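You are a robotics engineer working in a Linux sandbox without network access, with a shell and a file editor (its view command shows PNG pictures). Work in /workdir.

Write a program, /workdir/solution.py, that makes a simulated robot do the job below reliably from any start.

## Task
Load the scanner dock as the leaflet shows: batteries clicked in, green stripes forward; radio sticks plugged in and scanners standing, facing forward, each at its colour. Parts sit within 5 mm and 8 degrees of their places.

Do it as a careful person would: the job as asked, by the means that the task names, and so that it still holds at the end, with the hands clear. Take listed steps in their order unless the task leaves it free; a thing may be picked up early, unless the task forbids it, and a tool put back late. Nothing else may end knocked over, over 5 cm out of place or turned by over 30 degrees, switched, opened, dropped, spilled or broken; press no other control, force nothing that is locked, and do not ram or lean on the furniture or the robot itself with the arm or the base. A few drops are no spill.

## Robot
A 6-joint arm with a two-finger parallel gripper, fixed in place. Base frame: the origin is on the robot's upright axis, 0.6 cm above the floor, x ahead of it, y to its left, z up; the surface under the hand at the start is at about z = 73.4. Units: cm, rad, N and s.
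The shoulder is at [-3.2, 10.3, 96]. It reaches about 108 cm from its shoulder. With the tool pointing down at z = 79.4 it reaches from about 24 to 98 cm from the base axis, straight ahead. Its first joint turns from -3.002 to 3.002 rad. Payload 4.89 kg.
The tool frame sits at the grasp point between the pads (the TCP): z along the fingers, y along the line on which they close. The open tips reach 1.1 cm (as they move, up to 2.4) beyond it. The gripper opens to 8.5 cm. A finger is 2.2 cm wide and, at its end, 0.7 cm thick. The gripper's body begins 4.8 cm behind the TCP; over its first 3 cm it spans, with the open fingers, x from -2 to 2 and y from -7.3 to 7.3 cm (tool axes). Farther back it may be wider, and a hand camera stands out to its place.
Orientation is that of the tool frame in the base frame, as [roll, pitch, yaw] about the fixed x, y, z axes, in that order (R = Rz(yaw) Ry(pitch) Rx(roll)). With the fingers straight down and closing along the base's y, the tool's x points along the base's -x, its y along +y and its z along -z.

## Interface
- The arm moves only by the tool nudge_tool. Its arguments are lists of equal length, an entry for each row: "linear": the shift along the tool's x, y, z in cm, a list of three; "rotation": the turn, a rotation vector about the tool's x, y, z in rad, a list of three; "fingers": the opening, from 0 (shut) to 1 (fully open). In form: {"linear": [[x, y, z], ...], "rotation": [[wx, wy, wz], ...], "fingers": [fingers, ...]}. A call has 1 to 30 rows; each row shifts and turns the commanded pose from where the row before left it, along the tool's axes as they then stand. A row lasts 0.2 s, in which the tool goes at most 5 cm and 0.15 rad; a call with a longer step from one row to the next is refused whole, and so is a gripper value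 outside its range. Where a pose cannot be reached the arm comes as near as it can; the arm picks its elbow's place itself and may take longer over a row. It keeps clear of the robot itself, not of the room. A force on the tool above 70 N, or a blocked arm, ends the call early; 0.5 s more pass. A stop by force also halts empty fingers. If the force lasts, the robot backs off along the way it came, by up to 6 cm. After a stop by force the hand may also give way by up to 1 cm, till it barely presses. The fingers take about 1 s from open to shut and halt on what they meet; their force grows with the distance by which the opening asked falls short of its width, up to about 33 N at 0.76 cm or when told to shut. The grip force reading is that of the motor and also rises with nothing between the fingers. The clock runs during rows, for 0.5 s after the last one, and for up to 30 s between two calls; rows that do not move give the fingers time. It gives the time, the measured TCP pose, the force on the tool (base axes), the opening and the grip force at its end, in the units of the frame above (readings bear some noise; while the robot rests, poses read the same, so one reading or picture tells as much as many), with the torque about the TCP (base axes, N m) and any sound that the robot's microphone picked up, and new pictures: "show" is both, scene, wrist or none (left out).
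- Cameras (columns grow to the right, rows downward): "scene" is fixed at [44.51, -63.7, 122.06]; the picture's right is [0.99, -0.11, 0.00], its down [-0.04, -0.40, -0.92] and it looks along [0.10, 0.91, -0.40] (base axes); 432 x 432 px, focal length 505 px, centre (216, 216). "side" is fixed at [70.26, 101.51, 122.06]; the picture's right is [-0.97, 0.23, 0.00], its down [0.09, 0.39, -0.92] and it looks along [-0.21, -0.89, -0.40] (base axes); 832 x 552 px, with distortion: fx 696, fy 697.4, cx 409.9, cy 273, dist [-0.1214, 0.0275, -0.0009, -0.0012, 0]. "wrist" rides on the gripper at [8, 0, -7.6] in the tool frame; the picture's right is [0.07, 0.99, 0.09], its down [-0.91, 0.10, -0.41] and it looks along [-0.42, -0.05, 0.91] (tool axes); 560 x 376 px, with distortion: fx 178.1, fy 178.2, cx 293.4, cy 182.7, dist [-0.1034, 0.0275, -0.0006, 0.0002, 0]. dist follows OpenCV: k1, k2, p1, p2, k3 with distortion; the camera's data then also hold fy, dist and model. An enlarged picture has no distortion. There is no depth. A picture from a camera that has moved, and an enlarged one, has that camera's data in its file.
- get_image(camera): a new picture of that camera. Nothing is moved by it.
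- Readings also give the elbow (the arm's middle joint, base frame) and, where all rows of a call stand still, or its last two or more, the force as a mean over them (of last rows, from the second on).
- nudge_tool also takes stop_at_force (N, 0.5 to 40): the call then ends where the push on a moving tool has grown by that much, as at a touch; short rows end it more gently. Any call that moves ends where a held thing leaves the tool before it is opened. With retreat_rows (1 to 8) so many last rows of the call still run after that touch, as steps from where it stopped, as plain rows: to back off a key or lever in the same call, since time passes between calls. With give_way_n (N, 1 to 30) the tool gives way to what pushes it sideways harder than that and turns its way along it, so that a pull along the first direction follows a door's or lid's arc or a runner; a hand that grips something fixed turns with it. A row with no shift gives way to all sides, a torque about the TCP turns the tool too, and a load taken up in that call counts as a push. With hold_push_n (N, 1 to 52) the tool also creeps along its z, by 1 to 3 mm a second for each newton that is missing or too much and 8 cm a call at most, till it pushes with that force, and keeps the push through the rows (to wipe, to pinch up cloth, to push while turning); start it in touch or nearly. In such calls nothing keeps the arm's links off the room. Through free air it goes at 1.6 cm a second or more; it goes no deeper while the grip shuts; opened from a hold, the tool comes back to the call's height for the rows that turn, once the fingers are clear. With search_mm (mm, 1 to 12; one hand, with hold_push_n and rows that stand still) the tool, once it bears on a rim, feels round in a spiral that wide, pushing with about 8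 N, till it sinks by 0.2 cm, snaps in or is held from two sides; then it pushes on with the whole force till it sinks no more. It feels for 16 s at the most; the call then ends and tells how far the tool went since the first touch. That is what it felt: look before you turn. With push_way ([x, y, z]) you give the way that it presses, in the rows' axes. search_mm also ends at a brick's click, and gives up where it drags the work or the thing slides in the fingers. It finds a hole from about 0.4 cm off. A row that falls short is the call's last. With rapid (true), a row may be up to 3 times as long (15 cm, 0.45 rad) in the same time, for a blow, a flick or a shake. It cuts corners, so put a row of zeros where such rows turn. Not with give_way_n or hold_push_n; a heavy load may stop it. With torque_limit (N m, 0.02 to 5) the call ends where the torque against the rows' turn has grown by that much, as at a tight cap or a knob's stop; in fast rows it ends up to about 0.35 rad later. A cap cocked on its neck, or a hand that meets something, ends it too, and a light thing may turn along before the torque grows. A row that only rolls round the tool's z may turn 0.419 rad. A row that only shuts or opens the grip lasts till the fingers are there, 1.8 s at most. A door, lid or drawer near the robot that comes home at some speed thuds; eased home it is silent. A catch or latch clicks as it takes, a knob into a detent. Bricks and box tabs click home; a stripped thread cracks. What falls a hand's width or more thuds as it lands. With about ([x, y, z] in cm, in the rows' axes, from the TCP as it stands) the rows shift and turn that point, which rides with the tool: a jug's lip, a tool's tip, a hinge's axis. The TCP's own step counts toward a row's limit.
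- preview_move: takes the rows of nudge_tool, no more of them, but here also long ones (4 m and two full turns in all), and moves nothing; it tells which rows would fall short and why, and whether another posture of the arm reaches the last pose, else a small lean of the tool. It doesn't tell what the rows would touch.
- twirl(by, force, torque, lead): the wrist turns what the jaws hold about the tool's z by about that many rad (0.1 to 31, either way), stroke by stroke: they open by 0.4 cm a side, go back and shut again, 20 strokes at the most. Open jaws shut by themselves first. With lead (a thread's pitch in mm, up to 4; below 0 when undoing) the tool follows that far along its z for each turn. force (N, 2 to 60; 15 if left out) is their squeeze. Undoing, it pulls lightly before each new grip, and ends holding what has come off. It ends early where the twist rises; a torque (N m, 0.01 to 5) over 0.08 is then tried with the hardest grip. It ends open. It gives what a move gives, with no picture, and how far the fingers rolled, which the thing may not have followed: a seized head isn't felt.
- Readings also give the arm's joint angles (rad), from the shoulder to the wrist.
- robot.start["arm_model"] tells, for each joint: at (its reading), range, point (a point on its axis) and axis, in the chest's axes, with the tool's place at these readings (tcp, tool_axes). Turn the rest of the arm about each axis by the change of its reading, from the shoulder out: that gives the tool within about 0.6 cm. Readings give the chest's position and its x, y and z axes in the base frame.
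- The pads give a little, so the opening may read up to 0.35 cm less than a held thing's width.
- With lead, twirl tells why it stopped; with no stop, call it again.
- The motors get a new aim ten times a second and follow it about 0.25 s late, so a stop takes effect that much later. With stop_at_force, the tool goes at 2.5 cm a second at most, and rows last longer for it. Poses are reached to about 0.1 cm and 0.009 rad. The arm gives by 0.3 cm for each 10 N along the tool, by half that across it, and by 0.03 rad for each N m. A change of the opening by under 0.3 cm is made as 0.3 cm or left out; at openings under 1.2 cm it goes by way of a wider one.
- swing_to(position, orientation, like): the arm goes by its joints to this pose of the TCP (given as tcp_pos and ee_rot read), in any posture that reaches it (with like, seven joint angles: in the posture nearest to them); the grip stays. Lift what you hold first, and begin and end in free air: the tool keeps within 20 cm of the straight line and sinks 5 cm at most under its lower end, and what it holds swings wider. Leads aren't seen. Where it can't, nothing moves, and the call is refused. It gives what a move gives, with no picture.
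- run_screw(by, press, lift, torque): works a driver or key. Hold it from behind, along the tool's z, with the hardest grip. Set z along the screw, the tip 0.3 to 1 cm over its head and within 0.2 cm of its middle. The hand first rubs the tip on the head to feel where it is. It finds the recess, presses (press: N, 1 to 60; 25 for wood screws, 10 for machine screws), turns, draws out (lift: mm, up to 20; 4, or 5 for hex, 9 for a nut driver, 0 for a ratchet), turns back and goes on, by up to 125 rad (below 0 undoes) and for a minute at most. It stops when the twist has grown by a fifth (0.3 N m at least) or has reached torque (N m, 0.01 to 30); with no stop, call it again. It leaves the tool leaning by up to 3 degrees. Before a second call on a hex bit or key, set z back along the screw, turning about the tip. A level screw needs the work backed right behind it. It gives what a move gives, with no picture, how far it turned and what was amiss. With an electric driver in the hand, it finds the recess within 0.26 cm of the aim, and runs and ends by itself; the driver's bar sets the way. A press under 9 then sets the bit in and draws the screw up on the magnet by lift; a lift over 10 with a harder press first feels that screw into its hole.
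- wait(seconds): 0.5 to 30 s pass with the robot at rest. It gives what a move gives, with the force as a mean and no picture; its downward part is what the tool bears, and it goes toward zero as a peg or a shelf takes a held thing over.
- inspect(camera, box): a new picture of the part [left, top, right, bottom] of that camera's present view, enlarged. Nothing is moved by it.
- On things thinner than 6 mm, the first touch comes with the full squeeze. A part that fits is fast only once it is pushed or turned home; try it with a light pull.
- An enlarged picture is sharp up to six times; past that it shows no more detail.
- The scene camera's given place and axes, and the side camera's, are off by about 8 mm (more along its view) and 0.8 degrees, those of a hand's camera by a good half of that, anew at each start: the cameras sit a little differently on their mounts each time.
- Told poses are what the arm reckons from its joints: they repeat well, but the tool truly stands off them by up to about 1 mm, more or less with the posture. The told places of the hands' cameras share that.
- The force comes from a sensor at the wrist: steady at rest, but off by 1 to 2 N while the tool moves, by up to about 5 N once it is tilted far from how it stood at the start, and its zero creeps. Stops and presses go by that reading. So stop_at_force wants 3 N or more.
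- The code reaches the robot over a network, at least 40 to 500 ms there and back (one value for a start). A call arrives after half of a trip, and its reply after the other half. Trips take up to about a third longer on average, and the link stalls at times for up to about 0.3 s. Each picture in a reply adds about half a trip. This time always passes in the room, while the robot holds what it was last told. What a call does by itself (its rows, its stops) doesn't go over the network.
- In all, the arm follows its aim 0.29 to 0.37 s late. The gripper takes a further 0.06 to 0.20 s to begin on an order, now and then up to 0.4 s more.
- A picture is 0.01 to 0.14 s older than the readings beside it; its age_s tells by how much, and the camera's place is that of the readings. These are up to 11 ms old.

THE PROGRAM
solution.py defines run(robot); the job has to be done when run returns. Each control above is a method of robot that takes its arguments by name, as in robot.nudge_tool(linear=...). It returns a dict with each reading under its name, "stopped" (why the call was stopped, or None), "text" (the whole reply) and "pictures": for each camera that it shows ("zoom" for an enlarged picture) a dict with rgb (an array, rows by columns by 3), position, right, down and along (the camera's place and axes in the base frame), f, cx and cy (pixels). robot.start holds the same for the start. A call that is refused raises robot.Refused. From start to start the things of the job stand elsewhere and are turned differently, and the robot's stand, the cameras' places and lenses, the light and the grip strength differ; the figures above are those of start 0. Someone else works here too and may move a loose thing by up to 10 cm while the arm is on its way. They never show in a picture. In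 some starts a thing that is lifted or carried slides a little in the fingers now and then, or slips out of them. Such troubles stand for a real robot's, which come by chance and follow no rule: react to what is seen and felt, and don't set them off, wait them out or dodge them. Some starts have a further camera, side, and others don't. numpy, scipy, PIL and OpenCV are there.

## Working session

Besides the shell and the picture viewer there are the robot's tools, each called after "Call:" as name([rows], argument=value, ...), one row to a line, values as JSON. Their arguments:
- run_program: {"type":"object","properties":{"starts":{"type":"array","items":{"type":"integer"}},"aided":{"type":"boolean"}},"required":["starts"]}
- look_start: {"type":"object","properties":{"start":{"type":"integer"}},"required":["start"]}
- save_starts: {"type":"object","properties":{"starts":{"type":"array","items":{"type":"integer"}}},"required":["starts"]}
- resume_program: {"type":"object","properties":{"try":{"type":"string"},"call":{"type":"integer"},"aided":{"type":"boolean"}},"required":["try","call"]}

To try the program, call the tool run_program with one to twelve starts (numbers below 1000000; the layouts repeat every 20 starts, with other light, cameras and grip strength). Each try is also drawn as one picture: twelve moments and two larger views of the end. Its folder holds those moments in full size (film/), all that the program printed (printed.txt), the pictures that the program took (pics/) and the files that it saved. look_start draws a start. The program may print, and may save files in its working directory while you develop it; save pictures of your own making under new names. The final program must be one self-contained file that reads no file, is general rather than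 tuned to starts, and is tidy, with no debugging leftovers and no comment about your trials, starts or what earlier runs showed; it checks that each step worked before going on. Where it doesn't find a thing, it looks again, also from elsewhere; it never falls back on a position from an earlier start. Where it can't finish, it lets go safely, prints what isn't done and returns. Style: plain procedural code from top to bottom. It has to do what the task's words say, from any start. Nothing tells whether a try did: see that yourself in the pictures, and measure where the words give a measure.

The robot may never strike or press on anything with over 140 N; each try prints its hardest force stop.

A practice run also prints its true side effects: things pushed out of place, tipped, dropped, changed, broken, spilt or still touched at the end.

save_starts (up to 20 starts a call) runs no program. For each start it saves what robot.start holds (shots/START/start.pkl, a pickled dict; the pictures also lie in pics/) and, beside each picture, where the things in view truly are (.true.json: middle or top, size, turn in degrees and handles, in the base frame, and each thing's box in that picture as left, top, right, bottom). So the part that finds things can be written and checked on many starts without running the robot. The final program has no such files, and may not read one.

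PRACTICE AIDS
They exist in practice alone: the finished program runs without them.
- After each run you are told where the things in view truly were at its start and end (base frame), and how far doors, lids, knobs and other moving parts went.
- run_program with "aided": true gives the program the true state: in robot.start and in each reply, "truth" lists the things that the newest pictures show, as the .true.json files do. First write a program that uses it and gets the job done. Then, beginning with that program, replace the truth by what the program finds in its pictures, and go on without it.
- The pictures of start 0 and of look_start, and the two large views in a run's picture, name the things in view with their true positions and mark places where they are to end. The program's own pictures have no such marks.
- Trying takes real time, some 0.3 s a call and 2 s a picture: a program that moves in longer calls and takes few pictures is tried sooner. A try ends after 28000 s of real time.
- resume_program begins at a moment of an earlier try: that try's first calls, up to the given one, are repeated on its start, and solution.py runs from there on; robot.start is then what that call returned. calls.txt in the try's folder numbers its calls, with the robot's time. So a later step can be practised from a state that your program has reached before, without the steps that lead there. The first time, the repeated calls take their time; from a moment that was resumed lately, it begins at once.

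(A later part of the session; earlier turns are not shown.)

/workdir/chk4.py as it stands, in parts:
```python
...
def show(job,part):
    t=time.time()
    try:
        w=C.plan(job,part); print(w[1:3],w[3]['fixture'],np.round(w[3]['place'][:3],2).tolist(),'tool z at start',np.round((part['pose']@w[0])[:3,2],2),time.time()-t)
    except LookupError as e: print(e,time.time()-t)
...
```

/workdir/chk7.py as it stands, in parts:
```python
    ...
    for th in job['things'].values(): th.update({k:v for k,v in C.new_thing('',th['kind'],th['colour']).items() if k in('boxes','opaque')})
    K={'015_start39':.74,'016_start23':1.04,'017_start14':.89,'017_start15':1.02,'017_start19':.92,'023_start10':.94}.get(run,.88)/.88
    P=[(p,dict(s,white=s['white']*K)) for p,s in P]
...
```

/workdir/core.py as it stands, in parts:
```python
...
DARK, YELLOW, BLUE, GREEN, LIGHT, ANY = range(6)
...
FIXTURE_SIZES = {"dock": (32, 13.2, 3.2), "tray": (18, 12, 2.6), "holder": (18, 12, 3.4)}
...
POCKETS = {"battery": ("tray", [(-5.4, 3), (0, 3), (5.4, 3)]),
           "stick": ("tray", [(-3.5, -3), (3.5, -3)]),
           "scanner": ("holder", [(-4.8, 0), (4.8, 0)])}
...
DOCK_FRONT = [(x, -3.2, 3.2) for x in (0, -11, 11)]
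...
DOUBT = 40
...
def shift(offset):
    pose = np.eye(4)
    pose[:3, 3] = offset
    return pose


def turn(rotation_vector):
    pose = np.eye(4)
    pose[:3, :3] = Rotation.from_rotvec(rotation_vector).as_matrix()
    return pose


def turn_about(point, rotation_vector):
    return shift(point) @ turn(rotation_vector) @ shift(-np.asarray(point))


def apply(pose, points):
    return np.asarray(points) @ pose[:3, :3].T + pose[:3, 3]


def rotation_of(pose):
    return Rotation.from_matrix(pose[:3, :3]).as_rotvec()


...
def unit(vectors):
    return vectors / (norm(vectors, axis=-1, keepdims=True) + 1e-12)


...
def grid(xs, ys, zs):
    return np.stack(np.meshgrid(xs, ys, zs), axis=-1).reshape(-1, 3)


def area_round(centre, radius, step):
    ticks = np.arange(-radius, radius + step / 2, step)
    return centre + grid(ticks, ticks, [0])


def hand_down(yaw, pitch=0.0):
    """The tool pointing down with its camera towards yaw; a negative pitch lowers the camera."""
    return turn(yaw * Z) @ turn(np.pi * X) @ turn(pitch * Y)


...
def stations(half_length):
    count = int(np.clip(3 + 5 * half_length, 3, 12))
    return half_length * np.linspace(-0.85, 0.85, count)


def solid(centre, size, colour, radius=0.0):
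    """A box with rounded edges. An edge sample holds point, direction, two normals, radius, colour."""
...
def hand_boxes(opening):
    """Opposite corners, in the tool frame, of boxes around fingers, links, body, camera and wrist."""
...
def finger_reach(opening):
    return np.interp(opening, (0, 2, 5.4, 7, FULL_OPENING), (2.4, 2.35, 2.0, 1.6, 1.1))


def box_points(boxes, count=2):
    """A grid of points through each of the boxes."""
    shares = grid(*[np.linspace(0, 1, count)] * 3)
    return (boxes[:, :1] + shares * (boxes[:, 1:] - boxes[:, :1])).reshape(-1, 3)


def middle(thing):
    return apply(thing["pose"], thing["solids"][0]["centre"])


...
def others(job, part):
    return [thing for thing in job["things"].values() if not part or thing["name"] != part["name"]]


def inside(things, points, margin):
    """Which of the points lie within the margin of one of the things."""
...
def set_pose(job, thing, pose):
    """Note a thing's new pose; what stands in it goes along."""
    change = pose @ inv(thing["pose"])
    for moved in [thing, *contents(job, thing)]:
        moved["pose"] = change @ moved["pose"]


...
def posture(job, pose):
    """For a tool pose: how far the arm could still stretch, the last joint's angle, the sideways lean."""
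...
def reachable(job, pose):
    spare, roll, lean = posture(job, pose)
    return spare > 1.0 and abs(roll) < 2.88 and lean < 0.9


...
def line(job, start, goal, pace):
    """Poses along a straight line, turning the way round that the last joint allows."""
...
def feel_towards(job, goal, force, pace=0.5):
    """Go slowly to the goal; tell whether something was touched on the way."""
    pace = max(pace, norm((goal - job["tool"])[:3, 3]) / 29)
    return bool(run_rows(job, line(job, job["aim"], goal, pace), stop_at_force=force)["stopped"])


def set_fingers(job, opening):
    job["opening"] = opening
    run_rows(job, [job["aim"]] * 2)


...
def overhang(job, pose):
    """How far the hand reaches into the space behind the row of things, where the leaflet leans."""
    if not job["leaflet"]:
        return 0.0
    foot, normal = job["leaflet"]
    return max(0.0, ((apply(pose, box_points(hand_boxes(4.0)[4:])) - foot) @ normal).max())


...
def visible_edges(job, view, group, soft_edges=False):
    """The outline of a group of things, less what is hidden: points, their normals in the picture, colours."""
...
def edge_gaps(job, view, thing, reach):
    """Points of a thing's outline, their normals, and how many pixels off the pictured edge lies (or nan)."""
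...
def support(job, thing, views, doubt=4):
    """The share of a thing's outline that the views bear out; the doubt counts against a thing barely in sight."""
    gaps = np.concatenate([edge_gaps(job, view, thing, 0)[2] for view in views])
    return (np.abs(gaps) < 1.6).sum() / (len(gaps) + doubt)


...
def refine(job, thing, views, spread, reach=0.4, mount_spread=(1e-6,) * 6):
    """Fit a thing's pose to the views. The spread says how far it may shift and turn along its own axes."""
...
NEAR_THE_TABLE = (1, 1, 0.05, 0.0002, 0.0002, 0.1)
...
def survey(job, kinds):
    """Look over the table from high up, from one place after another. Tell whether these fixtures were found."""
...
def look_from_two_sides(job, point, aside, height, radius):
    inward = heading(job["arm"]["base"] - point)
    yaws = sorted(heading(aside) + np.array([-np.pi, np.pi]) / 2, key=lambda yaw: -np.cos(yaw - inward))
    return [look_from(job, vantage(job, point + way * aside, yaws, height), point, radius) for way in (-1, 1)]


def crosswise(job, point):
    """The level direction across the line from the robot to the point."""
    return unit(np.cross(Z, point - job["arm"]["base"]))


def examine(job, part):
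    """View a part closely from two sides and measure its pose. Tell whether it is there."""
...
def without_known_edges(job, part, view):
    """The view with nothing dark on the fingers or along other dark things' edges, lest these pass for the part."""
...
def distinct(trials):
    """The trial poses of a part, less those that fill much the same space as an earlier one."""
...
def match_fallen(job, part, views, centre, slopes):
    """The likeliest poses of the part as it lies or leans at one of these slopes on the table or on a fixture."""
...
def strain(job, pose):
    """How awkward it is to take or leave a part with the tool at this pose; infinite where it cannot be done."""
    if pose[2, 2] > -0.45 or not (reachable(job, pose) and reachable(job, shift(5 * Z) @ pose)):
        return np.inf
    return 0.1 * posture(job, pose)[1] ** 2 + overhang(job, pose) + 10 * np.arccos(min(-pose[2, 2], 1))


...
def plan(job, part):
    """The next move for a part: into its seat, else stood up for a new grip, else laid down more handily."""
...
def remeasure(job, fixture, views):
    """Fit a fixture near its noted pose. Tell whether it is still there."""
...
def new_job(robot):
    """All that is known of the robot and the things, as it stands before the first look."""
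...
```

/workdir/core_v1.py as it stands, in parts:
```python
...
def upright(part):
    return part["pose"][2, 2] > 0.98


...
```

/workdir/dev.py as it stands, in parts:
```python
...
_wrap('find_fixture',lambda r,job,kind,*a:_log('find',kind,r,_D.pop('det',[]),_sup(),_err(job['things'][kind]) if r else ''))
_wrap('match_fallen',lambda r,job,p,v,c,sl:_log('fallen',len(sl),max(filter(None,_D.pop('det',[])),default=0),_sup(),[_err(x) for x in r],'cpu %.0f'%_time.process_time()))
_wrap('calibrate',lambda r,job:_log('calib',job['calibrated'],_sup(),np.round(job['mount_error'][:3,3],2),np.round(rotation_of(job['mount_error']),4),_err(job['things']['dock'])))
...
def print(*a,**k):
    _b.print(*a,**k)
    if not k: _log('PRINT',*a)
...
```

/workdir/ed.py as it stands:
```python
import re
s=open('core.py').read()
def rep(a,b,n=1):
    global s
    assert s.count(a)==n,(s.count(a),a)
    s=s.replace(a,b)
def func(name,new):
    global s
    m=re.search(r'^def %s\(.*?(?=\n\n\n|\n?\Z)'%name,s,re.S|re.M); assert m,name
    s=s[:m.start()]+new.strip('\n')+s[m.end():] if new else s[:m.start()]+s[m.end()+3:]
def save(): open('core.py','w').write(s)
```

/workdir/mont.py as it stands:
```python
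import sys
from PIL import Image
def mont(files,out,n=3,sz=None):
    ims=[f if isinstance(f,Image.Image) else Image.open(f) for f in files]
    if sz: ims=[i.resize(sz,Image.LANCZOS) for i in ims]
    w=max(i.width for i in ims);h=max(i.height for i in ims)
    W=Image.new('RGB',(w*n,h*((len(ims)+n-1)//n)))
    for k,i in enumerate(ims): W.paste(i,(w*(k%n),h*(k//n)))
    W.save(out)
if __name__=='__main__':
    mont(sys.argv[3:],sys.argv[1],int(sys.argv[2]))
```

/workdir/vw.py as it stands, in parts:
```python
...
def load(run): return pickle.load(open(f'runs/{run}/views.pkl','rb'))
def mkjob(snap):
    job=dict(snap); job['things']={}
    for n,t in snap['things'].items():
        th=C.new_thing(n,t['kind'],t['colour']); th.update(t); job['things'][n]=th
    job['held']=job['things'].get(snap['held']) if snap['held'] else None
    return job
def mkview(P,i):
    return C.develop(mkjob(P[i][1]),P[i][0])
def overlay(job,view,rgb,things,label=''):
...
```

```bash
cd /workdir && grep -n -A30 "blue scanner: DROPPED" runs/024_start13/out.txt | cut -c1-200 | head -24; grep -n -A10 "yellow scanner: DROPPED" runs/024_start13/out.txt | cut -c1-330 | head -6; grep -h "out of reach" runs/024*/out.txt | sed 's/.*(row [0-9]*: //; s/; short.*//' | sort | uniq -c;  sed -n 118,135p runs/024_start13/out.txt | grep -v rows | cut -c1-200
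```

```text
684:3134.8 PRINT blue scanner: DROPPED at [ 71.9 -18.3  93.1]
685-3138.4 examine blue scanner False True pic407 sup[0.11, '..', 0.33] [ 70.25 -17.09  82.07] yaw -126.4 tilt 0.2 ERR [  6.45 -20.39   5.37] yaw -146.4 truetilt 86 seat 15.21 0.138
686-3145.7 fallen 3 0.5 pic409 sup[0.47, '..', 0.55] ['[ 90.   -27.45  81.34] yaw 17.8 tilt 102.9 ERR [ 26.2  -30.75   4.64] yaw -2.2 truetilt 86', '[ 86.11 -32.38  85.12] yaw 47.5 tilt 167.5 ERR [ 22
687-3183.6 examine blue scanner False True pic411 sup[0.22, '..', 0.28] [ 90.   -27.45  81.34] yaw 17.8 tilt 102.9 ERR [ 26.2  -30.75   4.64] yaw -2.2 truetilt 86 seat 35.30 1.807
688-3192.2 examine blue scanner False True pic413 sup[0.26, '..', 0.33] [ 86.11 -32.38  85.12] yaw 47.5 tilt 167.5 ERR [ 22.31 -35.68   8.42] yaw 27.5 truetilt 86 seat 29.20 2.925
689-3199.6 examine blue scanner False True pic415 sup[0.28, '..', 0.32] [ 85.91 -33.61  83.48] yaw 44.7 tilt 159.4 ERR [ 22.11 -36.91   6.78] yaw 24.7 truetilt 86 seat 27.48 2.786
690-3199.6 fallen 6 0.48 pic415 sup[0.45, '..', 0.55] ['[ 90.77 -27.82  80.3 ] yaw 62.1 tilt 119.0 ERR [ 26.97 -31.12   3.6 ] yaw 42.1 truetilt 86', '[ 89.28 -34.42  81.29] yaw 81.6 tilt 132.8 ERR [ 2
691-3236.4 examine blue scanner False True pic417 sup[0.22, '..', 0.25] [ 90.77 -27.82  80.3 ] yaw 62.1 tilt 119.0 ERR [ 26.97 -31.12   3.6 ] yaw 42.1 truetilt 86 seat 35.00 2.087
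692-3247.4 examine blue scanner False True pic419 sup[0.23, '..', 0.31] [ 89.28 -34.42  81.29] yaw 81.6 tilt 132.8 ERR [ 25.48 -37.72   4.59] yaw 61.6 truetilt 86 seat 33.08 2.468
693-3259.3 examine blue scanner False True pic421 sup[0.18, '..', 0.29] [ 87.22 -33.9   82.27] yaw 58.9 tilt 158.6 ERR [ 23.42 -37.2    5.57] yaw 38.9 truetilt 86 seat 29.00 2.770
694-3270.2 fallen 3 0.73 pic423 sup[0.93, '..', 0.94] ['[63.87  3.27 76.66] yaw 16.6 tilt 86.3 ERR [ 0.07 -0.03 -0.04] yaw -3.4 truetilt 86', '[63.88  3.76 76.49] yaw -40.4 tilt 86.6 ERR [ 0.08  0.46 
695-3304.3 examine blue scanner True True pic425 sup[0.88] [63.79  3.3  76.66] yaw 11.2 tilt 86.8 ERR [-0.01 -0.   -0.04] yaw -8.8 truetilt 86 seat 37.23 2.665
696-3304.3    plan pitch 59 width 3.4 open 5.8 dock [12.4  2.2  3.2] [[44.8, -0.4, 0.2, 0.0], [32.5, 1.0, 0.8, 0.0]]
697-3317.0    picked pic426 sup[0.91] 3.4 [-5.4  -0.56  4.87] [49.2  6. ]
698-3317.0    grip pic427 sup[0.8, '..', 0.8] [-5.43 -0.5   4.91] [49.2  5.8] [63.81  3.36 81.62] yaw 12.9 tilt 86.3 ERR [0.01 0.06 0.02] yaw -7.1 truetilt 86
699-3337.5 find dock False [None, None] pic429 sup[0.11] 
700-3343.5 find dock False [None, None] pic430 sup[] 
701-3350.3 find dock False [None, None] pic431 sup[] 
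702-3358.1 find dock False [None, None] pic432 sup[] 
703-3366.7 find dock False [None, None] pic433 sup[] 
704-3372.3 find dock False [None, None] pic434 sup[] 
705-3381.3 find dock False [None, None] pic435 sup[] 
706-3388.7 find dock False [None, None] pic436 sup[] 
707-3394.9 find dock False [None, None] pic437 sup[] 
1151:6634.0 PRINT yellow scanner: DROPPED at [88.7  4.6 86.6]
1152-6638.6 examine yellow scanner False True pic871 sup[0.16, '..', 0.22] [86.85  5.54 82.07] yaw -117.2 tilt 0.2 ERR [ 12.45 -21.96   5.37] yaw 173.8 truetilt 86 seat 19.12 0.299
1153-6648.6 fallen 3 0.69 pic873 sup[0.84, '..', 0.85] ['[68.57 18.21 77.56] yaw -131.1 tilt 93.2 ERR [-5.83 -9.29  0.86] yaw 159.9 truetilt 86', '[74.48 27.62 76.89] yaw 58.1 tilt 86.6 ERR [0.08 0.12 0.19] yaw -10.9 truetilt 86', '[68.72 17.76 79.14] yaw -180.0 tilt 90.7 ERR [-5.68 -9.74  2.44] yaw 111.0 truetilt 86'] cpu 924
1154-6682.7 examine yellow scanner True True pic875 sup[0.59, '..', 0.59] [68.41 18.32 77.21] yaw -112.0 tilt 92.5 ERR [-5.99 -9.18  0.51] yaw 179.0 truetilt 86 seat 34.93 3.012
1155-6682.7    plan pitch -45 width 3.4 open 5.8 dock [-12.4   2.2   3.2] [[10.9, -0.4, 0.4, 0.0], [4.8, 2.4, 0.6, 0.0]]
1156-6701.5 PRINT yellow scanner: the fingers did not close on it properly
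    233 the arm would meet the robot's body
 684.2    grip pic79 sup[] [ 3.36 -0.    5.58] [-40.4   0. ] [ 54.63 -41.02  80.63] yaw 48.1 tilt 0.5 ERR [ 0.03  0.08 -0.07] yaw -178.9 truetilt 180
 693.6    grip pic80 sup[] [ 3.32 -0.    5.54] [-40.4   0. ] [ 55.55 -41.8   80.72] yaw 48.1 tilt 1.0 ERR [-0.05  0.1  -0.08] yaw -178.9 truetilt 179
 707.5    grip pic81 sup[] [ 3.25 -0.    5.61] [-40.4   0. ] [ 55.71 -24.58  81.32] yaw 157.4 tilt 90.3 ERR [ 0.01  0.02 -0.08] yaw -179.6 truetilt 89
 707.5    hover pic81 sup[] [ 69.44 -19.21  77.44] yaw -134.3 tilt 0.0 ERR [ 0.04  0.09 -0.06] yaw -0.3 truetilt 0
 712.7    inserted False h=-0.13
 716.1 PRINT battery 3: it would not go in
 728.7 examine battery 3 True False pic83 sup[0.66, '..', 0.66] [ 55.79 -24.56  78.38] yaw 157.2 tilt 89.8 ERR [-0.01  0.04 -0.02] yaw -179.8 truetilt 90 seat 13.68 1.890
 728.7    plan pitch -45 width 3.6 open 6.0 tray [-5.4  3.   0.6] [[35.3, -1.5, 0.7, 0.0], [44.9, -0.2, 0.2, 0.0]]
 763.4    picked pic84 sup[0.92] 3.59 [ 3.3  -0.    5.45] [-40.5   0. ]
 778.6    grip pic86 sup[0.88] [3.37 0.   5.52] [-40.5   0. ] [ 55.01 -41.37  82.87] yaw 47.6 tilt 0.5 ERR [ 0.01  0.03 -0.03] yaw -179.4 truetilt 179
 778.6    hover pic87 sup[0.9] [ 49.26 -43.41  75.31] yaw -132.0 tilt 0.0 ERR [ 0.06  0.09 -0.19] yaw -0.0 truetilt 0
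```

```bash
cd /workdir && python - <<'E'
from vw import *
P=load('024_start12'); job=mkjob(P[185][1]); p=job['things']['yellow scanner']
g,w,o,t=C.plan(job,p); print(g.round(2),C.apply(g,C.finger_reach(w)*C.Z).round(2))
print((np.linalg.inv(p['pose'])@job['tool']@C.shift(4.5*C.Z)).round(2))
print(job['arm'])
E
python - <<'E'
import pickle
s=pickle.load(open('/workdir/shots/0/start.pkl','rb'));print(s['arm_model'])
E
```

```text
[[ 0.   -1.    0.   -0.  ]
 [-0.71 -0.   -0.71 -0.79]
 [ 0.71  0.   -0.71 13.41]
 [ 0.    0.    0.    1.  ]] [ 0.   -2.21 11.99]
[[-0.000e+00 -1.000e+00 -0.000e+00 -1.000e-02]
 [-7.100e-01  0.000e+00 -7.000e-01 -8.100e-01]
 [ 7.000e-01  0.000e+00 -7.100e-01  1.334e+01]
 [ 0.000e+00  0.000e+00  0.000e+00  1.000e+00]]
{'base': array([ 6.02,  0.  , 96.01]), 'offset': np.float64(13.3977), 'span': np.float64(81.70701306728044), 'wrist': np.float64(10.002206999999999), 'hand': np.float64(24.203333999999998)}
{'at': [0.72815, 0.1419, 0.0, 1.67848, 1.82038, 1.57062, 0.7285], 'range': [[-2.96706, 2.96706], [-1.65806, 1.95477], [0.0, 0.0], [0.03491, 2.86234], [-1.15192, 4.76475], [-2.96706, 2.96706], [-3.05433, 3.05433]], 'point': [[6.0, 0.0, 0.0], [-3.18, 10.3, 0.0], [-3.18, 10.3, 0.0], [10.02, 4.52, 42.07], [38.37, 29.8, 32.39], [29.92, 39.28, 32.39], [37.38, 45.94, 22.39]], 'axis': [[0.0, 0.0, 1.0], [-0.6655, 0.7464, 0.0], [0.0, 0.0, 0.0], [-0.6655, 0.7464, 0.0], [0.6655, -0.7464, 0.0], [-0.7464, -0.6655, -0.0001], [0.0, 0.0002, -1.0]], 'slides': [False, False, False, False, False, False, False], 'tcp': [37.38, 45.94, 8.19], 'tool_axes': [[-1.0, 0.0003, 0.0], [0.0003, 1.0, 0.0002], [0.0, 0.0002, -1.0]]}
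```

```bash
cd /workdir && cat > fithandle.py <<'E'
from vw import *
from core import X,Y,Z
V=[]
for run,idx,name in (('024_start12',(183,184),'yellow'),('024_start16',(132,133),'yellow'),('024_start13',(424,425),'blue'),('016_start23',(121,122),'blue')):
    P=load(run); job=mkjob(P[idx[1]+1][1]); V.append((job,job['things'][name+' scanner'],[mkview(P,i) for i in idx],[P[i][0]['rgb'] for i in idx])); del P
def handle(y,r,s):
    h=C.solid((0,y,7.4),(2*r,2*r,10),C.DARK,r); e=h['edges'][h['edges'][:,5]==1]
    T=C.turn_about(h['centre'],s*X)
    e[:,:3]=C.apply(T,e[:,:3]); e[:,3:12]=(e[:,3:12].reshape(-1,3)@T[:3,:3].T).reshape(-1,9)
    return dict(h,edges=e)
def res(x):
    out=[]
    for job,p,views,_ in V:
        for v in views:
            pts,n,g=C.edge_gaps(job,v,dict(p,solids=[handle(*x)],marks=[],opaque=p['opaque'][:3]),0.4)
            out.append(g*np.linalg.norm(pts-v['camera'][:3,3],axis=1)/v['f'])
    return np.concatenate(out)
best=sorted((np.mean(np.minimum(np.nan_to_num(np.abs(res((y,r,s))),nan=.2),.2)),y,r,s) for y in np.arange(-.5,.1,.1) for r in (1.6,1.65,1.7,1.75) for s in (0.07,0.105,0.14))
print(np.round(best[:6],3))
ims=[overlay(job,v,rgb,[dict(p,solids=p['solids'][:3]+[handle(*best[0][1:])],opaque=p['opaque'][:3])]) for job,p,views,rgbs in V for v,rgb in zip(views,rgbs)]
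mont(ims[:6],'v.png',3)
E
python fithandle.py
```

```text
[[ 0.068 -0.2    1.6    0.14 ]
 [ 0.072 -0.2    1.65   0.14 ]
 [ 0.072 -0.2    1.6    0.105]
 [ 0.081 -0.1    1.6    0.105]
 [ 0.083 -0.1    1.6    0.14 ]
 [ 0.084 -0.1    1.6    0.07 ]]
```

View /workdir/v.png

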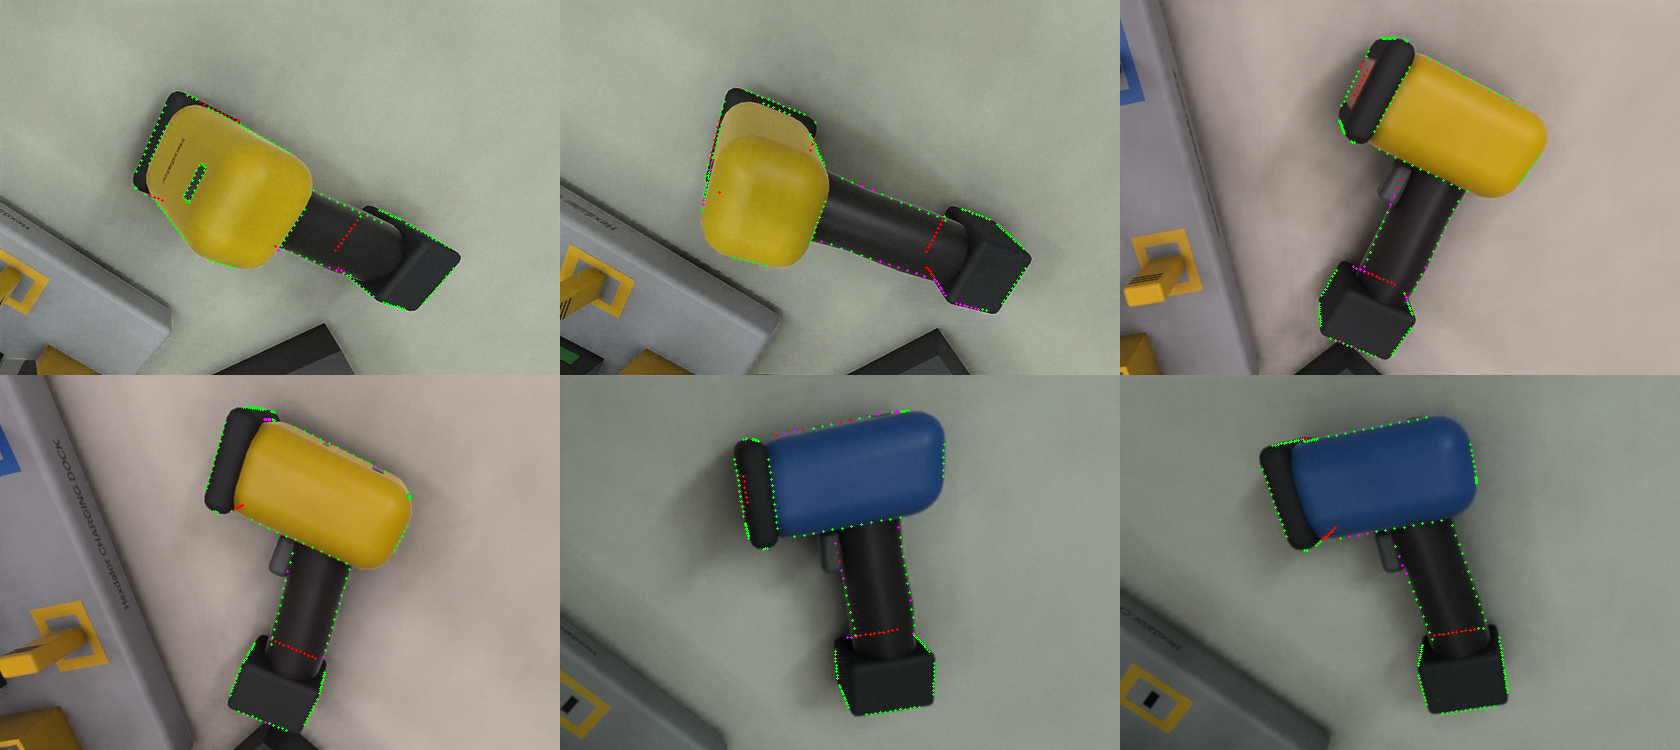

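```bash
cd /workdir && cat core.py > solution.py && cat >> solution.py <<'E'

def run(robot):
    import pickle
    job=new_job(robot); rng=np.random.default_rng(0); out=[]
    while len(out)<400:
        r=rng.uniform(28,85); b=rng.uniform(-0.3,1.2)
        pose=shift((r*np.cos(b),r*np.sin(b),rng.choice([77,82,90,105,115])))@hand_down(rng.uniform(-3.14,3.14),rng.choice([0,0.3,0.6,0.8,1.05])*rng.choice([-1,1]))
        if not reachable(job,pose): continue
        poses=line(job,job['aim'],pose,4)[::-4][::-1]
        steps=[inv(a)@b for a,b in zip([job['aim'],*poses],poses)]
        try: rep=robot.preview_move(linear=[s[:3,3].round(5).tolist() for s in steps],rotation=[rotation_of(s).round(5).tolist() for s in steps],fingers=[1]*len(steps))
        except robot.Refused as e: rep={'text':'REFUSED '+str(e)}
        out.append((pose,posture(job,pose),len(steps),rep['text']))
    pickle.dump(out,open('prev.pkl','wb'))
E
```

```text
(no output)
```

Call:
run_program(starts=[0], aided=true)

```text
start 0: the program ran to its end; ended at 115 s after 400 calls; force stops 0; side effects: none; picture: runs/025_start0/film.png
truly, at the start (base frame, cm): scanner dock middle [66.6, 19.4, 76.7], turned 99.0 degrees; yellow stocktake scanner middle [63.1, 44.9, 81.9], turned -94.0 degrees; blue stocktake scanner middle [63.9, 54.5, 81.9], turned -94.0 degrees; scanner battery middle [63.5, -6.0, 77.3], turned 94.0 degrees; scanner battery middle [63.9, -11.4, 77.3], turned -86.0 degrees; scanner battery middle [64.3, -16.8, 77.3], turned 94.0 degrees; yellow radio stick middle [58.1, -15.3, 76.4], turned 94.0 degrees; blue radio stick middle [57.6, -8.4, 76.4], turned 94.0 degrees; scanner holder middle [65.5, 49.5, 75.1], turned -94.0 degrees
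truly, at the end (base frame, cm): scanner dock middle [66.6, 19.4, 76.7], turned 99.0 degrees; yellow stocktake scanner middle [63.1, 44.9, 81.9], turned -94.0 degrees; blue stocktake scanner middle [63.9, 54.5, 81.9], turned -94.0 degrees; scanner battery middle [63.5, -6.0, 77.3], turned 94.0 degrees; scanner battery middle [63.9, -11.4, 77.3], turned -86.0 degrees; scanner battery middle [64.3, -16.8, 77.3], turned 94.0 degrees; yellow radio stick middle [58.1, -15.3, 76.4], turned 94.0 degrees; blue radio stick middle [57.6, -8.4, 76.4], turned 94.0 degrees; scanner holder middle [65.5, 49.5, 75.1], turned -94.0 degrees
```

```bash
cd /workdir && python - <<'E'
import pickle,re,numpy as np,collections
D=pickle.load(open('runs/025_start0/prev.pkl','rb'))
print(collections.Counter(re.sub(r'[\d.]+','',d[3])[:150] for d in D).most_common(5))
for p,(sp,roll,lean),n,t in sorted(D,key=lambda d:d[1][0]):
    bad='short' in t
    if bad: print('%.1f roll %.1f lean %.2f z %.0f r %.0f tz %.2f'%(sp,roll,lean,p[2,3],np.hypot(*p[:2,3]),p[2,2]),n,t[:130].replace('\n',' '))
print(np.round(sorted(d[1][0] for d in D if 'short' not in d[3])[-40:]))
E
```

```text
[('every row is in reach', 364), ("would fall short: row  (row : the arm would meet the robot's body; short by  cm and  rad; no clear posture reaches the last pose from here; it does wi", 18), ("would fall short: row ,  (row : the arm would meet the robot's body; short by  cm and  rad; no clear posture reaches the last pose from here; it does ", 7), ("would fall short: row  (row : the arm would meet the robot's body; short by  cm and  rad; another posture of the arm reaches the last pose)", 6), ("would fall short: row ,  (row : the arm would meet the robot's body; short by  cm and  rad; another posture of the arm reaches the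 last pose)", 3)]
34.3 roll -1.5 lean 0.00 z 115 r 36 tz -1.00 5 would fall short: row 5 (row 5: the arm would meet the robot's body; short by 5.3 cm and 0.454 rad; another posture of the arm rea
35.4 roll 1.1 lean 0.00 z 115 r 33 tz -1.00 2 would fall short: row 2 (row 2: the arm would meet the robot's body; short by 9.9 cm and 0.14 rad; no clear posture reaches the la
36.1 roll -2.4 lean 0.43 z 115 r 32 tz -0.83 6 would fall short: row 3, 4, 5 (row 3: the arm would meet the robot's body; short by 0.3 cm and 0.017 rad; another posture of the a
37.0 roll -1.9 lean 0.28 z 115 r 35 tz -0.96 6 would fall short: row 6 (row 6: the arm would meet the robot's body; short by 2.5 cm and 0.209 rad; another posture of the arm rea
39.9 roll 0.5 lean 0.16 z 115 r 34 tz -0.96 2 would fall short: row 2 (row 2: the arm would meet the robot's body; short by 10.8 cm and 0.122 rad; no clear posture reaches the 
41.1 roll 0.2 lean 0.06 z 105 r 30 tz -0.96 2 would fall short: row 2 (row 2: the arm would meet the robot's body; short by 7.1 cm and 0.14 rad; no clear posture reaches the la
45.1 roll -1.5 lean 0.00 z 105 r 32 tz -1.00 5 would fall short: row 4, 5 (row 4: the arm would meet the robot's body; short by 2.3 cm and 0.175 rad; no clear posture reaches th
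46.0 roll 1.2 lean 0.70 z 115 r 30 tz -0.70 2 would fall short: row 1, 2 (row 1: the arm would meet the robot's body; short by 0.9 cm and 0.017 rad; no clear posture reaches th
46.7 roll -1.3 lean 0.71 z 105 r 33 tz -0.70 7 would fall short: row 7 (row 7: the arm would meet the robot's body; short by 2.1 cm and 0.192 rad; no clear posture reaches the l
47.5 roll -2.1 lean 0.26 z 105 r 34 tz -0.96 6 would fall short: row 6 (row 6: the arm would meet the robot's body; short by 4.2 cm and 0.401 rad; no clear posture reaches the l
48.7 roll -1.1 lean 0.26 z 105 r 35 tz -0.96 4 would fall short: row 3, 4 (row 3: the arm would meet the robot's body; short by 2.8 cm and 0.175 rad; another posture of the arm 
51.4 roll 1.5 lean 0.87 z 90 r 47 tz -0.50 5 would fall short: row 5 (row 5: the arm would meet the robot's body; short by 0.9 cm and 0.035 rad; no clear posture reaches the l
52.7 roll 1.4 lean 0.87 z 82 r 47 tz -0.50 6 would fall short: row 6 (row 6: the arm would meet the robot's body; short by 1.0 cm and 0.035 rad; no clear posture reaches the l
56.4 roll -2.8 lean 0.36 z 82 r 33 tz -0.70 5 would fall short: row 4, 5 (row 4: the arm would meet the robot's body; short by 2.7 cm and 0.07 rad; another posture of the arm r
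56.9 roll -2.9 lean 0.44 z 90 r 29 tz -0.50 7 would fall short: row 7 (row 7: the arm would meet the robot's body; short by 4.0 cm and 0.314 rad; no clear posture reaches the l
57.0 roll 1.6 lean 0.87 z 105 r 29 tz -0.50 5 would fall short: row 3, 4, 5 (row 3: the arm would meet the robot's body; short by 4.5 cm and 0.157 rad; another posture of the a
63.8 roll -2.3 lean 0.45 z 90 r 30 tz -0.83 4 would fall short: row 4 (row 4: the arm would meet the robot's body; short by 11.6 cm and 0.192 rad; no clear posture reaches the 
64.3 roll -2.3 lean 0.80 z 105 r 29 tz -0.50 9 would fall short: row 8, 9 (row 8: the arm would meet the robot's body; short by 3.0 cm and 0.332 rad; no clear posture reaches th
65.5 roll 1.3 lean 0.55 z 90 r 35 tz -0.83 6 would fall short: row 6 (row 6: the arm would meet the robot's body; short by 0.5 cm and 0.017 rad; no clear posture reaches the l
67.0 roll -1.9 lean 0.54 z 77 r 34 tz -0.83 5 would fall short: row 5 (row 5: the arm would meet the robot's body; short by 1.2 cm and 0.035 rad; no clear posture reaches the l
67.4 roll 1.5 lean 0.56 z 77 r 29 tz -0.83 3 would fall short: row 3 (row 3: the arm would meet the robot's body; short by 1.2 cm and 0.035 rad; no clear posture reaches the l
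67.5 roll 1.2 lean 0.69 z 90 r 38 tz -0.70 7 would fall short: row 7 (row 7: the arm would meet the robot's body; short by 2.2 cm and 0.122 rad; no clear posture reaches the l
67.7 roll -2.6 lean 0.00 z 77 r 32 tz -1.00 6 would fall short: row 6 (row 6: the arm would meet the robot's body; short by 1.0 cm and 0.07 rad; no clear posture reaches the la
68.0 roll 0.1 lean 0.00 z 82 r 29 tz -1.00 3 would fall short: row 3 (row 3: the arm would meet the robot's body; short by 1.8 cm and 0.0 rad; no clear posture reaches the las
68.3 roll -1.8 lean 0.00 z 82 r 29 tz -1.00 4 would fall short: row 4 (row 4: the arm would meet the robot's body; short by 2.2 cm and 0.087 rad; no clear posture reaches the l
69.4 roll 1.1 lean 0.26 z 82 r 30 tz -0.96 4 would fall short: row 4 (row 4: the arm would meet the robot's body; short by 5.3 cm and 0.14 rad; no clear posture reaches the la
69.7 roll -0.7 lean 0.00 z 77 r 31 tz -1.00 4 would fall short: row 4 (row 4: the arm would meet the robot's body; short by 4.7 cm and 0.035 rad; no clear posture reaches the l
70.1 roll -1.8 lean 0.71 z 77 r 42 tz -0.70 4 would fall short: row 3, 4 (row 3: the arm would meet the robot's body; short by 3.0 cm and 0.07 rad; another posture of the arm r
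70.7 roll -2.8 lean 0.49 z 82 r 31 tz -0.50 5 would fall short: row 4, 5 (row 4: the arm would meet the robot's body; short by 9.4 cm and 0.349 rad; no clear posture reaches th
70.8 roll 2.5 lean 0.52 z 82 r 45 tz -0.70 7 would fall short: row 7 (row 7: the arm would meet the robot's body; short by 4.1 cm and 0.332 rad; another posture of the arm rea
72.0 roll 0.1 lean 0.08 z 90 r 33 tz -0.83 3 would fall short: row 3 (row 3: the arm would meet the robot's body; short by 9.7 cm and 0.244 rad; another posture of the arm rea
72.2 roll 1.0 lean 0.25 z 77 r 30 tz -0.96 4 would fall short: row 4 (row 4: the arm would meet the robot's body; short by 6.8 cm and 0.14 rad; another posture of the arm reac
72.3 roll -2.1 lean 0.66 z 77 r 30 tz -0.70 5 would fall short: row 4, 5 (row 4: the arm would meet the robot's body; short by 6.4 cm and 0.262 rad; no clear posture reaches th
72.4 roll -0.2 lean 0.05 z 82 r 32 tz -0.96 3 would fall short: row 3 (row 3: the arm would meet the robot's body; short by 4.1 cm and 0.07 rad; another posture of the arm reac
78.8 roll -2.3 lean 0.79 z 77 r 36 tz -0.50 5 would fall short: row 4, 5 (row 4: the arm would meet the robot's body; short by 6.2 cm and 0.314 rad; no clear posture reaches th
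79.0 roll -0.3 lean 0.42 z 90 r 38 tz -0.50 4 would fall short: row 3, 4 (row 3: the arm would meet the robot's body; short by 2.1 cm and 0.052 rad; no clear posture reaches th
[51. 51. 52. 52. 52. 52. 52. 52. 52. 53. 53. 53. 53. 53. 53. 53. 54. 54.
 54. 54. 55. 55. 55. 56. 56. 56. 57. 57. 57. 58. 59. 59. 61. 61. 62. 63.
 64. 64. 65. 67.]
```

```bash
cd /workdir && cat > e7.py <<'E'
from ed import rep,func,save
# handle
rep('''                 solid((0, 0, 1.8), (4, 4.8, 3.6), DARK, 0.6),
                 dict(solid((0, -0.5, 7.4), (3.4, 4.4, 7.6), DARK), edges=np.zeros((0, 14)))],''',
'''                 solid((0, 0, 1.8), (4, 4.8, 3.6), DARK, 0.6), post((0, -0.2, 7.4), (3.4, 3.8, 7.6), 1.62, 0.125)],''')
rep('''def mark(centre''','''def post(centre, size, radius, slant):
    """A dark round post that slants forward within a box of that size."""
    across, back, up = turn(slant * X)[:3, :3].T
    edges = [[*(centre + along * up), *up, *(a * across), *(b * back), radius, DARK]
             for a, b, along in product((-1, 1), (-1, 1), stations(size[2] / 2))]
    return dict(solid(centre, size, DARK, radius), edges=np.array(edges))


def mark(centre''')
rep("(0, 0.9945, 0.1045), 3.35","(0, 0.993, 0.118), 3.3")
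func('fits_hand','''
def fits_hand(part, pose, width):
    """Whether the hand at this pose touches the part with nothing but its pads. A handle fits between the knuckles."""
    points = box_points(hand_boxes(width + 1.6), 5)
    knuckles = grid(np.linspace(-2.1, 2.1, 5), np.linspace(-0.48, 0.48, 3) * width, finger_reach(width) - (4.7, 5.5))
    return not (inside([part], apply(pose, points[points[:, 2] < -3]), 0.6).any()
                or inside([dict(part, boxes=part["boxes"][:3])], apply(pose, knuckles), 0).any())
''')
# reach
func('reachable','''
def cramped(job, pose):
    """Whether the arm would meet the robot's own body."""
    return posture(job, pose)[0] > 50 or norm(pose[:2, 3]) < 38


def reachable(job, pose):
    spare, roll, lean = posture(job, pose)
    return spare > 1.0 and abs(roll) < 2.88 and lean < 0.9 and not cramped(job, pose)
''')
func('within_reach','''
def within_reach(job, pose):
    """The pose, shifted towards the robot or away from it as far as the arm demands."""
    outward = unit(pose[:3, 3] * (1, 1, 0))
    for _ in range(60):
        if posture(job, pose)[0] > 1.0 and not cramped(job, pose):
            break
        pose = shift((0.5 if cramped(job, pose) else -0.5) * outward) @ pose
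    return pose
''')
rep('''    stops = [start, goal] if norm(rotation_of(inv(start) @ goal)) < 0.3 else [start, *upright, goal]
''','''    stops = [start, goal] if norm(rotation_of(inv(start) @ goal)) < 0.3 else [start, *upright, goal]
    nearest = min(line(job, *upright, 4.0), key=lambda pose: norm(pose[:2, 3]))
    if cramped(job, nearest):
        stops = [start, upright[0], nearest, upright[1], goal]
''')
# acceptance
rep('''    if share < 0.5 or not vacant(job, part, trial["pose"]):''','''    if share < 0.5 or support(job, trial, views, DOUBT) < 0.3 or not vacant(job, part, trial["pose"]):''')
rep('"scanner": (0 * Z,)}','"scanner": (0 * Z, Y)}')
func('vacant','''
def vacant(job, part, pose):
    """Whether there is room for the part at that pose."""
    things, points = others(job, part), apply(pose, box_points(part["opaque"], 5))
    buried = points[:, 2].min() < job["table"] - 0.8 or inside(things, [middle(dict(part, pose=pose))], -0.5)[0]
    return not buried and not inside([thing for thing in things if thing["kind"] in POCKETS], points, -0.3).any()
''')
# search
rep("def match_fallen(job, part, views, centre, slopes):","def match_fallen(job, part, views, centre, slopes, least_share):")
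rep("if share > 0.35))[:3]","if share > least_share))[:3]")
rep("    return list(distinct(trial for share, trial in sorted(fits, key=lambda fit: -fit[0]) if share > least_share))[:3]",
"    fits.sort(key=lambda fit: -fit[0])\n    return list(distinct(trial for share, trial in fits if share > least_share))[:3]")
rep("spots = area_round(centre, 20, step)","spots = area_round(centre, 24, step)")
rep("SLOPES = [(0, 90, -90), (20, 40, 60, -20, -40, -60)]\n","RESTING_SLOPES = (0, 90, -90)\nLEANING_SLOPES = (20, 40, 60, -20, -40, -60)\n")
func('find_part','''
def search_centres(job, last, spacing):
    """The place where a part was last known to be, then places all round it that the arm can look at."""
    outward = unit((last - job["arm"]["base"]) * (1, 1, 0))
    ring = [last + apply(turn(angle * Z), spacing * outward) for angle in np.radians((180, 120, -120, 60, -60, 0))]
    return [last] + [centre for centre in ring if 30 < norm(centre[:2]) < 105]


def recognise(job, part, views, centre, slopes, least_share):
    """Look closely at whatever resembles the part in two wide views. Tell whether it is the part."""
    for trial in match_fallen(job, part, views, centre, slopes, least_share):
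        part["pose"], part["stands_in"] = trial["pose"], None
        if examine(job, part):
            return True
    return False


def find_part(job, part):
    """Measure a part where it was left; else find its fixture anew; else search all round, clear matches first."""
    if examine(job, part) or (part["stands_in"] and survey(job, [part["stands_in"]]) and examine(job, part)):
        return
    spacing, height = (27, 40) if part["kind"] == "scanner" else (18, 30)
    looks = []
    for centre in search_centres(job, np.append(middle(part)[:2], job["table"] + 1.3), spacing):
        views = look_from_two_sides(job, centre, 10 * crosswise(job, centre), height, 0.7 * height)
        for kind in FIXTURE_SIZES:
            remeasure(job, job["things"][kind], views, reach=1.2)
        looks.append(([without_known_edges(job, part, view) for view in views], centre))
        if recognise(job, part, *looks[-1], RESTING_SLOPES, 0.55):
            return
    if not any(recognise(job, part, *seen, RESTING_SLOPES + LEANING_SLOPES, 0.35) for seen in looks):
        raise LookupError("could not find the " + part["name"])
''')
func('remeasure',None)
rep('''def find_fixture(job''','''def remeasure(job, fixture, views, reach=0.4):
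    """Fit a fixture near its noted pose. Tell whether it is still there, as far as the views can show."""
    if sum(len(visible_edges(job, view, [fixture])[0]) for view in views) < 50:
        return True
    trial = dict(fixture, name="trial")
    trial_job = dict(job, things={**job["things"], fixture["name"]: trial})
    found = refine(trial_job, trial, views, NEAR_THE_TABLE, reach) > 0.55
    if found:
        set_pose(job, fixture, trial["pose"])
    return found


def find_fixture(job''')
# awkward memory
rep('''    return 0.1 * posture(job, pose)[1] ** 2 + overhang(job, pose) + 10 * np.arccos(min(-pose[2, 2], 1))''',
'''    failures = sum(norm((pose - failed)[:3, 3]) < 4 and norm((pose - failed)[:3, :3]) < 0.5 for failed in job["failed"])
    return 0.1 * posture(job, pose)[1] ** 2 + overhang(job, pose) + 10 * np.arccos(min(-pose[2, 2], 1)) + 8 * failures''')
rep('''"things": {}, "leaflet": None}''','''"things": {}, "leaflet": None, "failed": []}''')
rep('''    if feel_towards(job, goal, 10) and norm(job["tool"][:3, 3] - goal[:3, 3]) > 0.4:
        raise RuntimeError("the fingers met something on the way down")
    set_fingers(job, 0.0)
    if abs(job["width"] - width) > 0.45:
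        raise RuntimeError("the fingers did not close on it properly")
''','''    if not feel_towards(job, goal, 10) or norm(job["tool"][:3, 3] - goal[:3, 3]) < 0.4:
        set_fingers(job, 0.0)
    if abs(job["width"] - width) > 0.45:
        job["failed"].append(goal)
        raise RuntimeError(f"the fingers did not close on it properly (opening {job['width']} cm)")
''')
rep('''    raise RuntimeError("it would not go in")''','''    job["failed"].append(goal)
    raise RuntimeError("it would not go in")''')
rep('''                        options.append((taking + strain(job, end) + width - opening, number, end, grip, width, opening))''',
'''                        cost = taking + strain(job, end) + width - opening + 3 * target["depth"]
                        options.append((cost, number, end, grip, width, opening))''')
rep('''[("dock", DOCK_FRONT[0])]''','''[("dock", spot) for spot in DOCK_FRONT]''')
save()
E
python e7.py; sed -i "s/lambda r,job,p,v,c,sl:/lambda r,job,p,v,c,sl,ls:/" dev.py; python vw.py 024_start13 427:428 428:428 429:429; python - <<'E'
from vw import *
for run,i in (('024_start13',428),('024_start16',136)):
    P=load(run); job=mkjob(P[i][1]); v=mkview(P,i); print(len(C.visible_edges(job,v,[job['things']['dock']])[0]), C.apply(np.linalg.inv(job['held']['pose']),v['camera'][:3,3]).round(1)); del P
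E
```

```text
26 [ 4.1 -1.8 18.2]
119 [ 2.1 -1.7 18.8]
```

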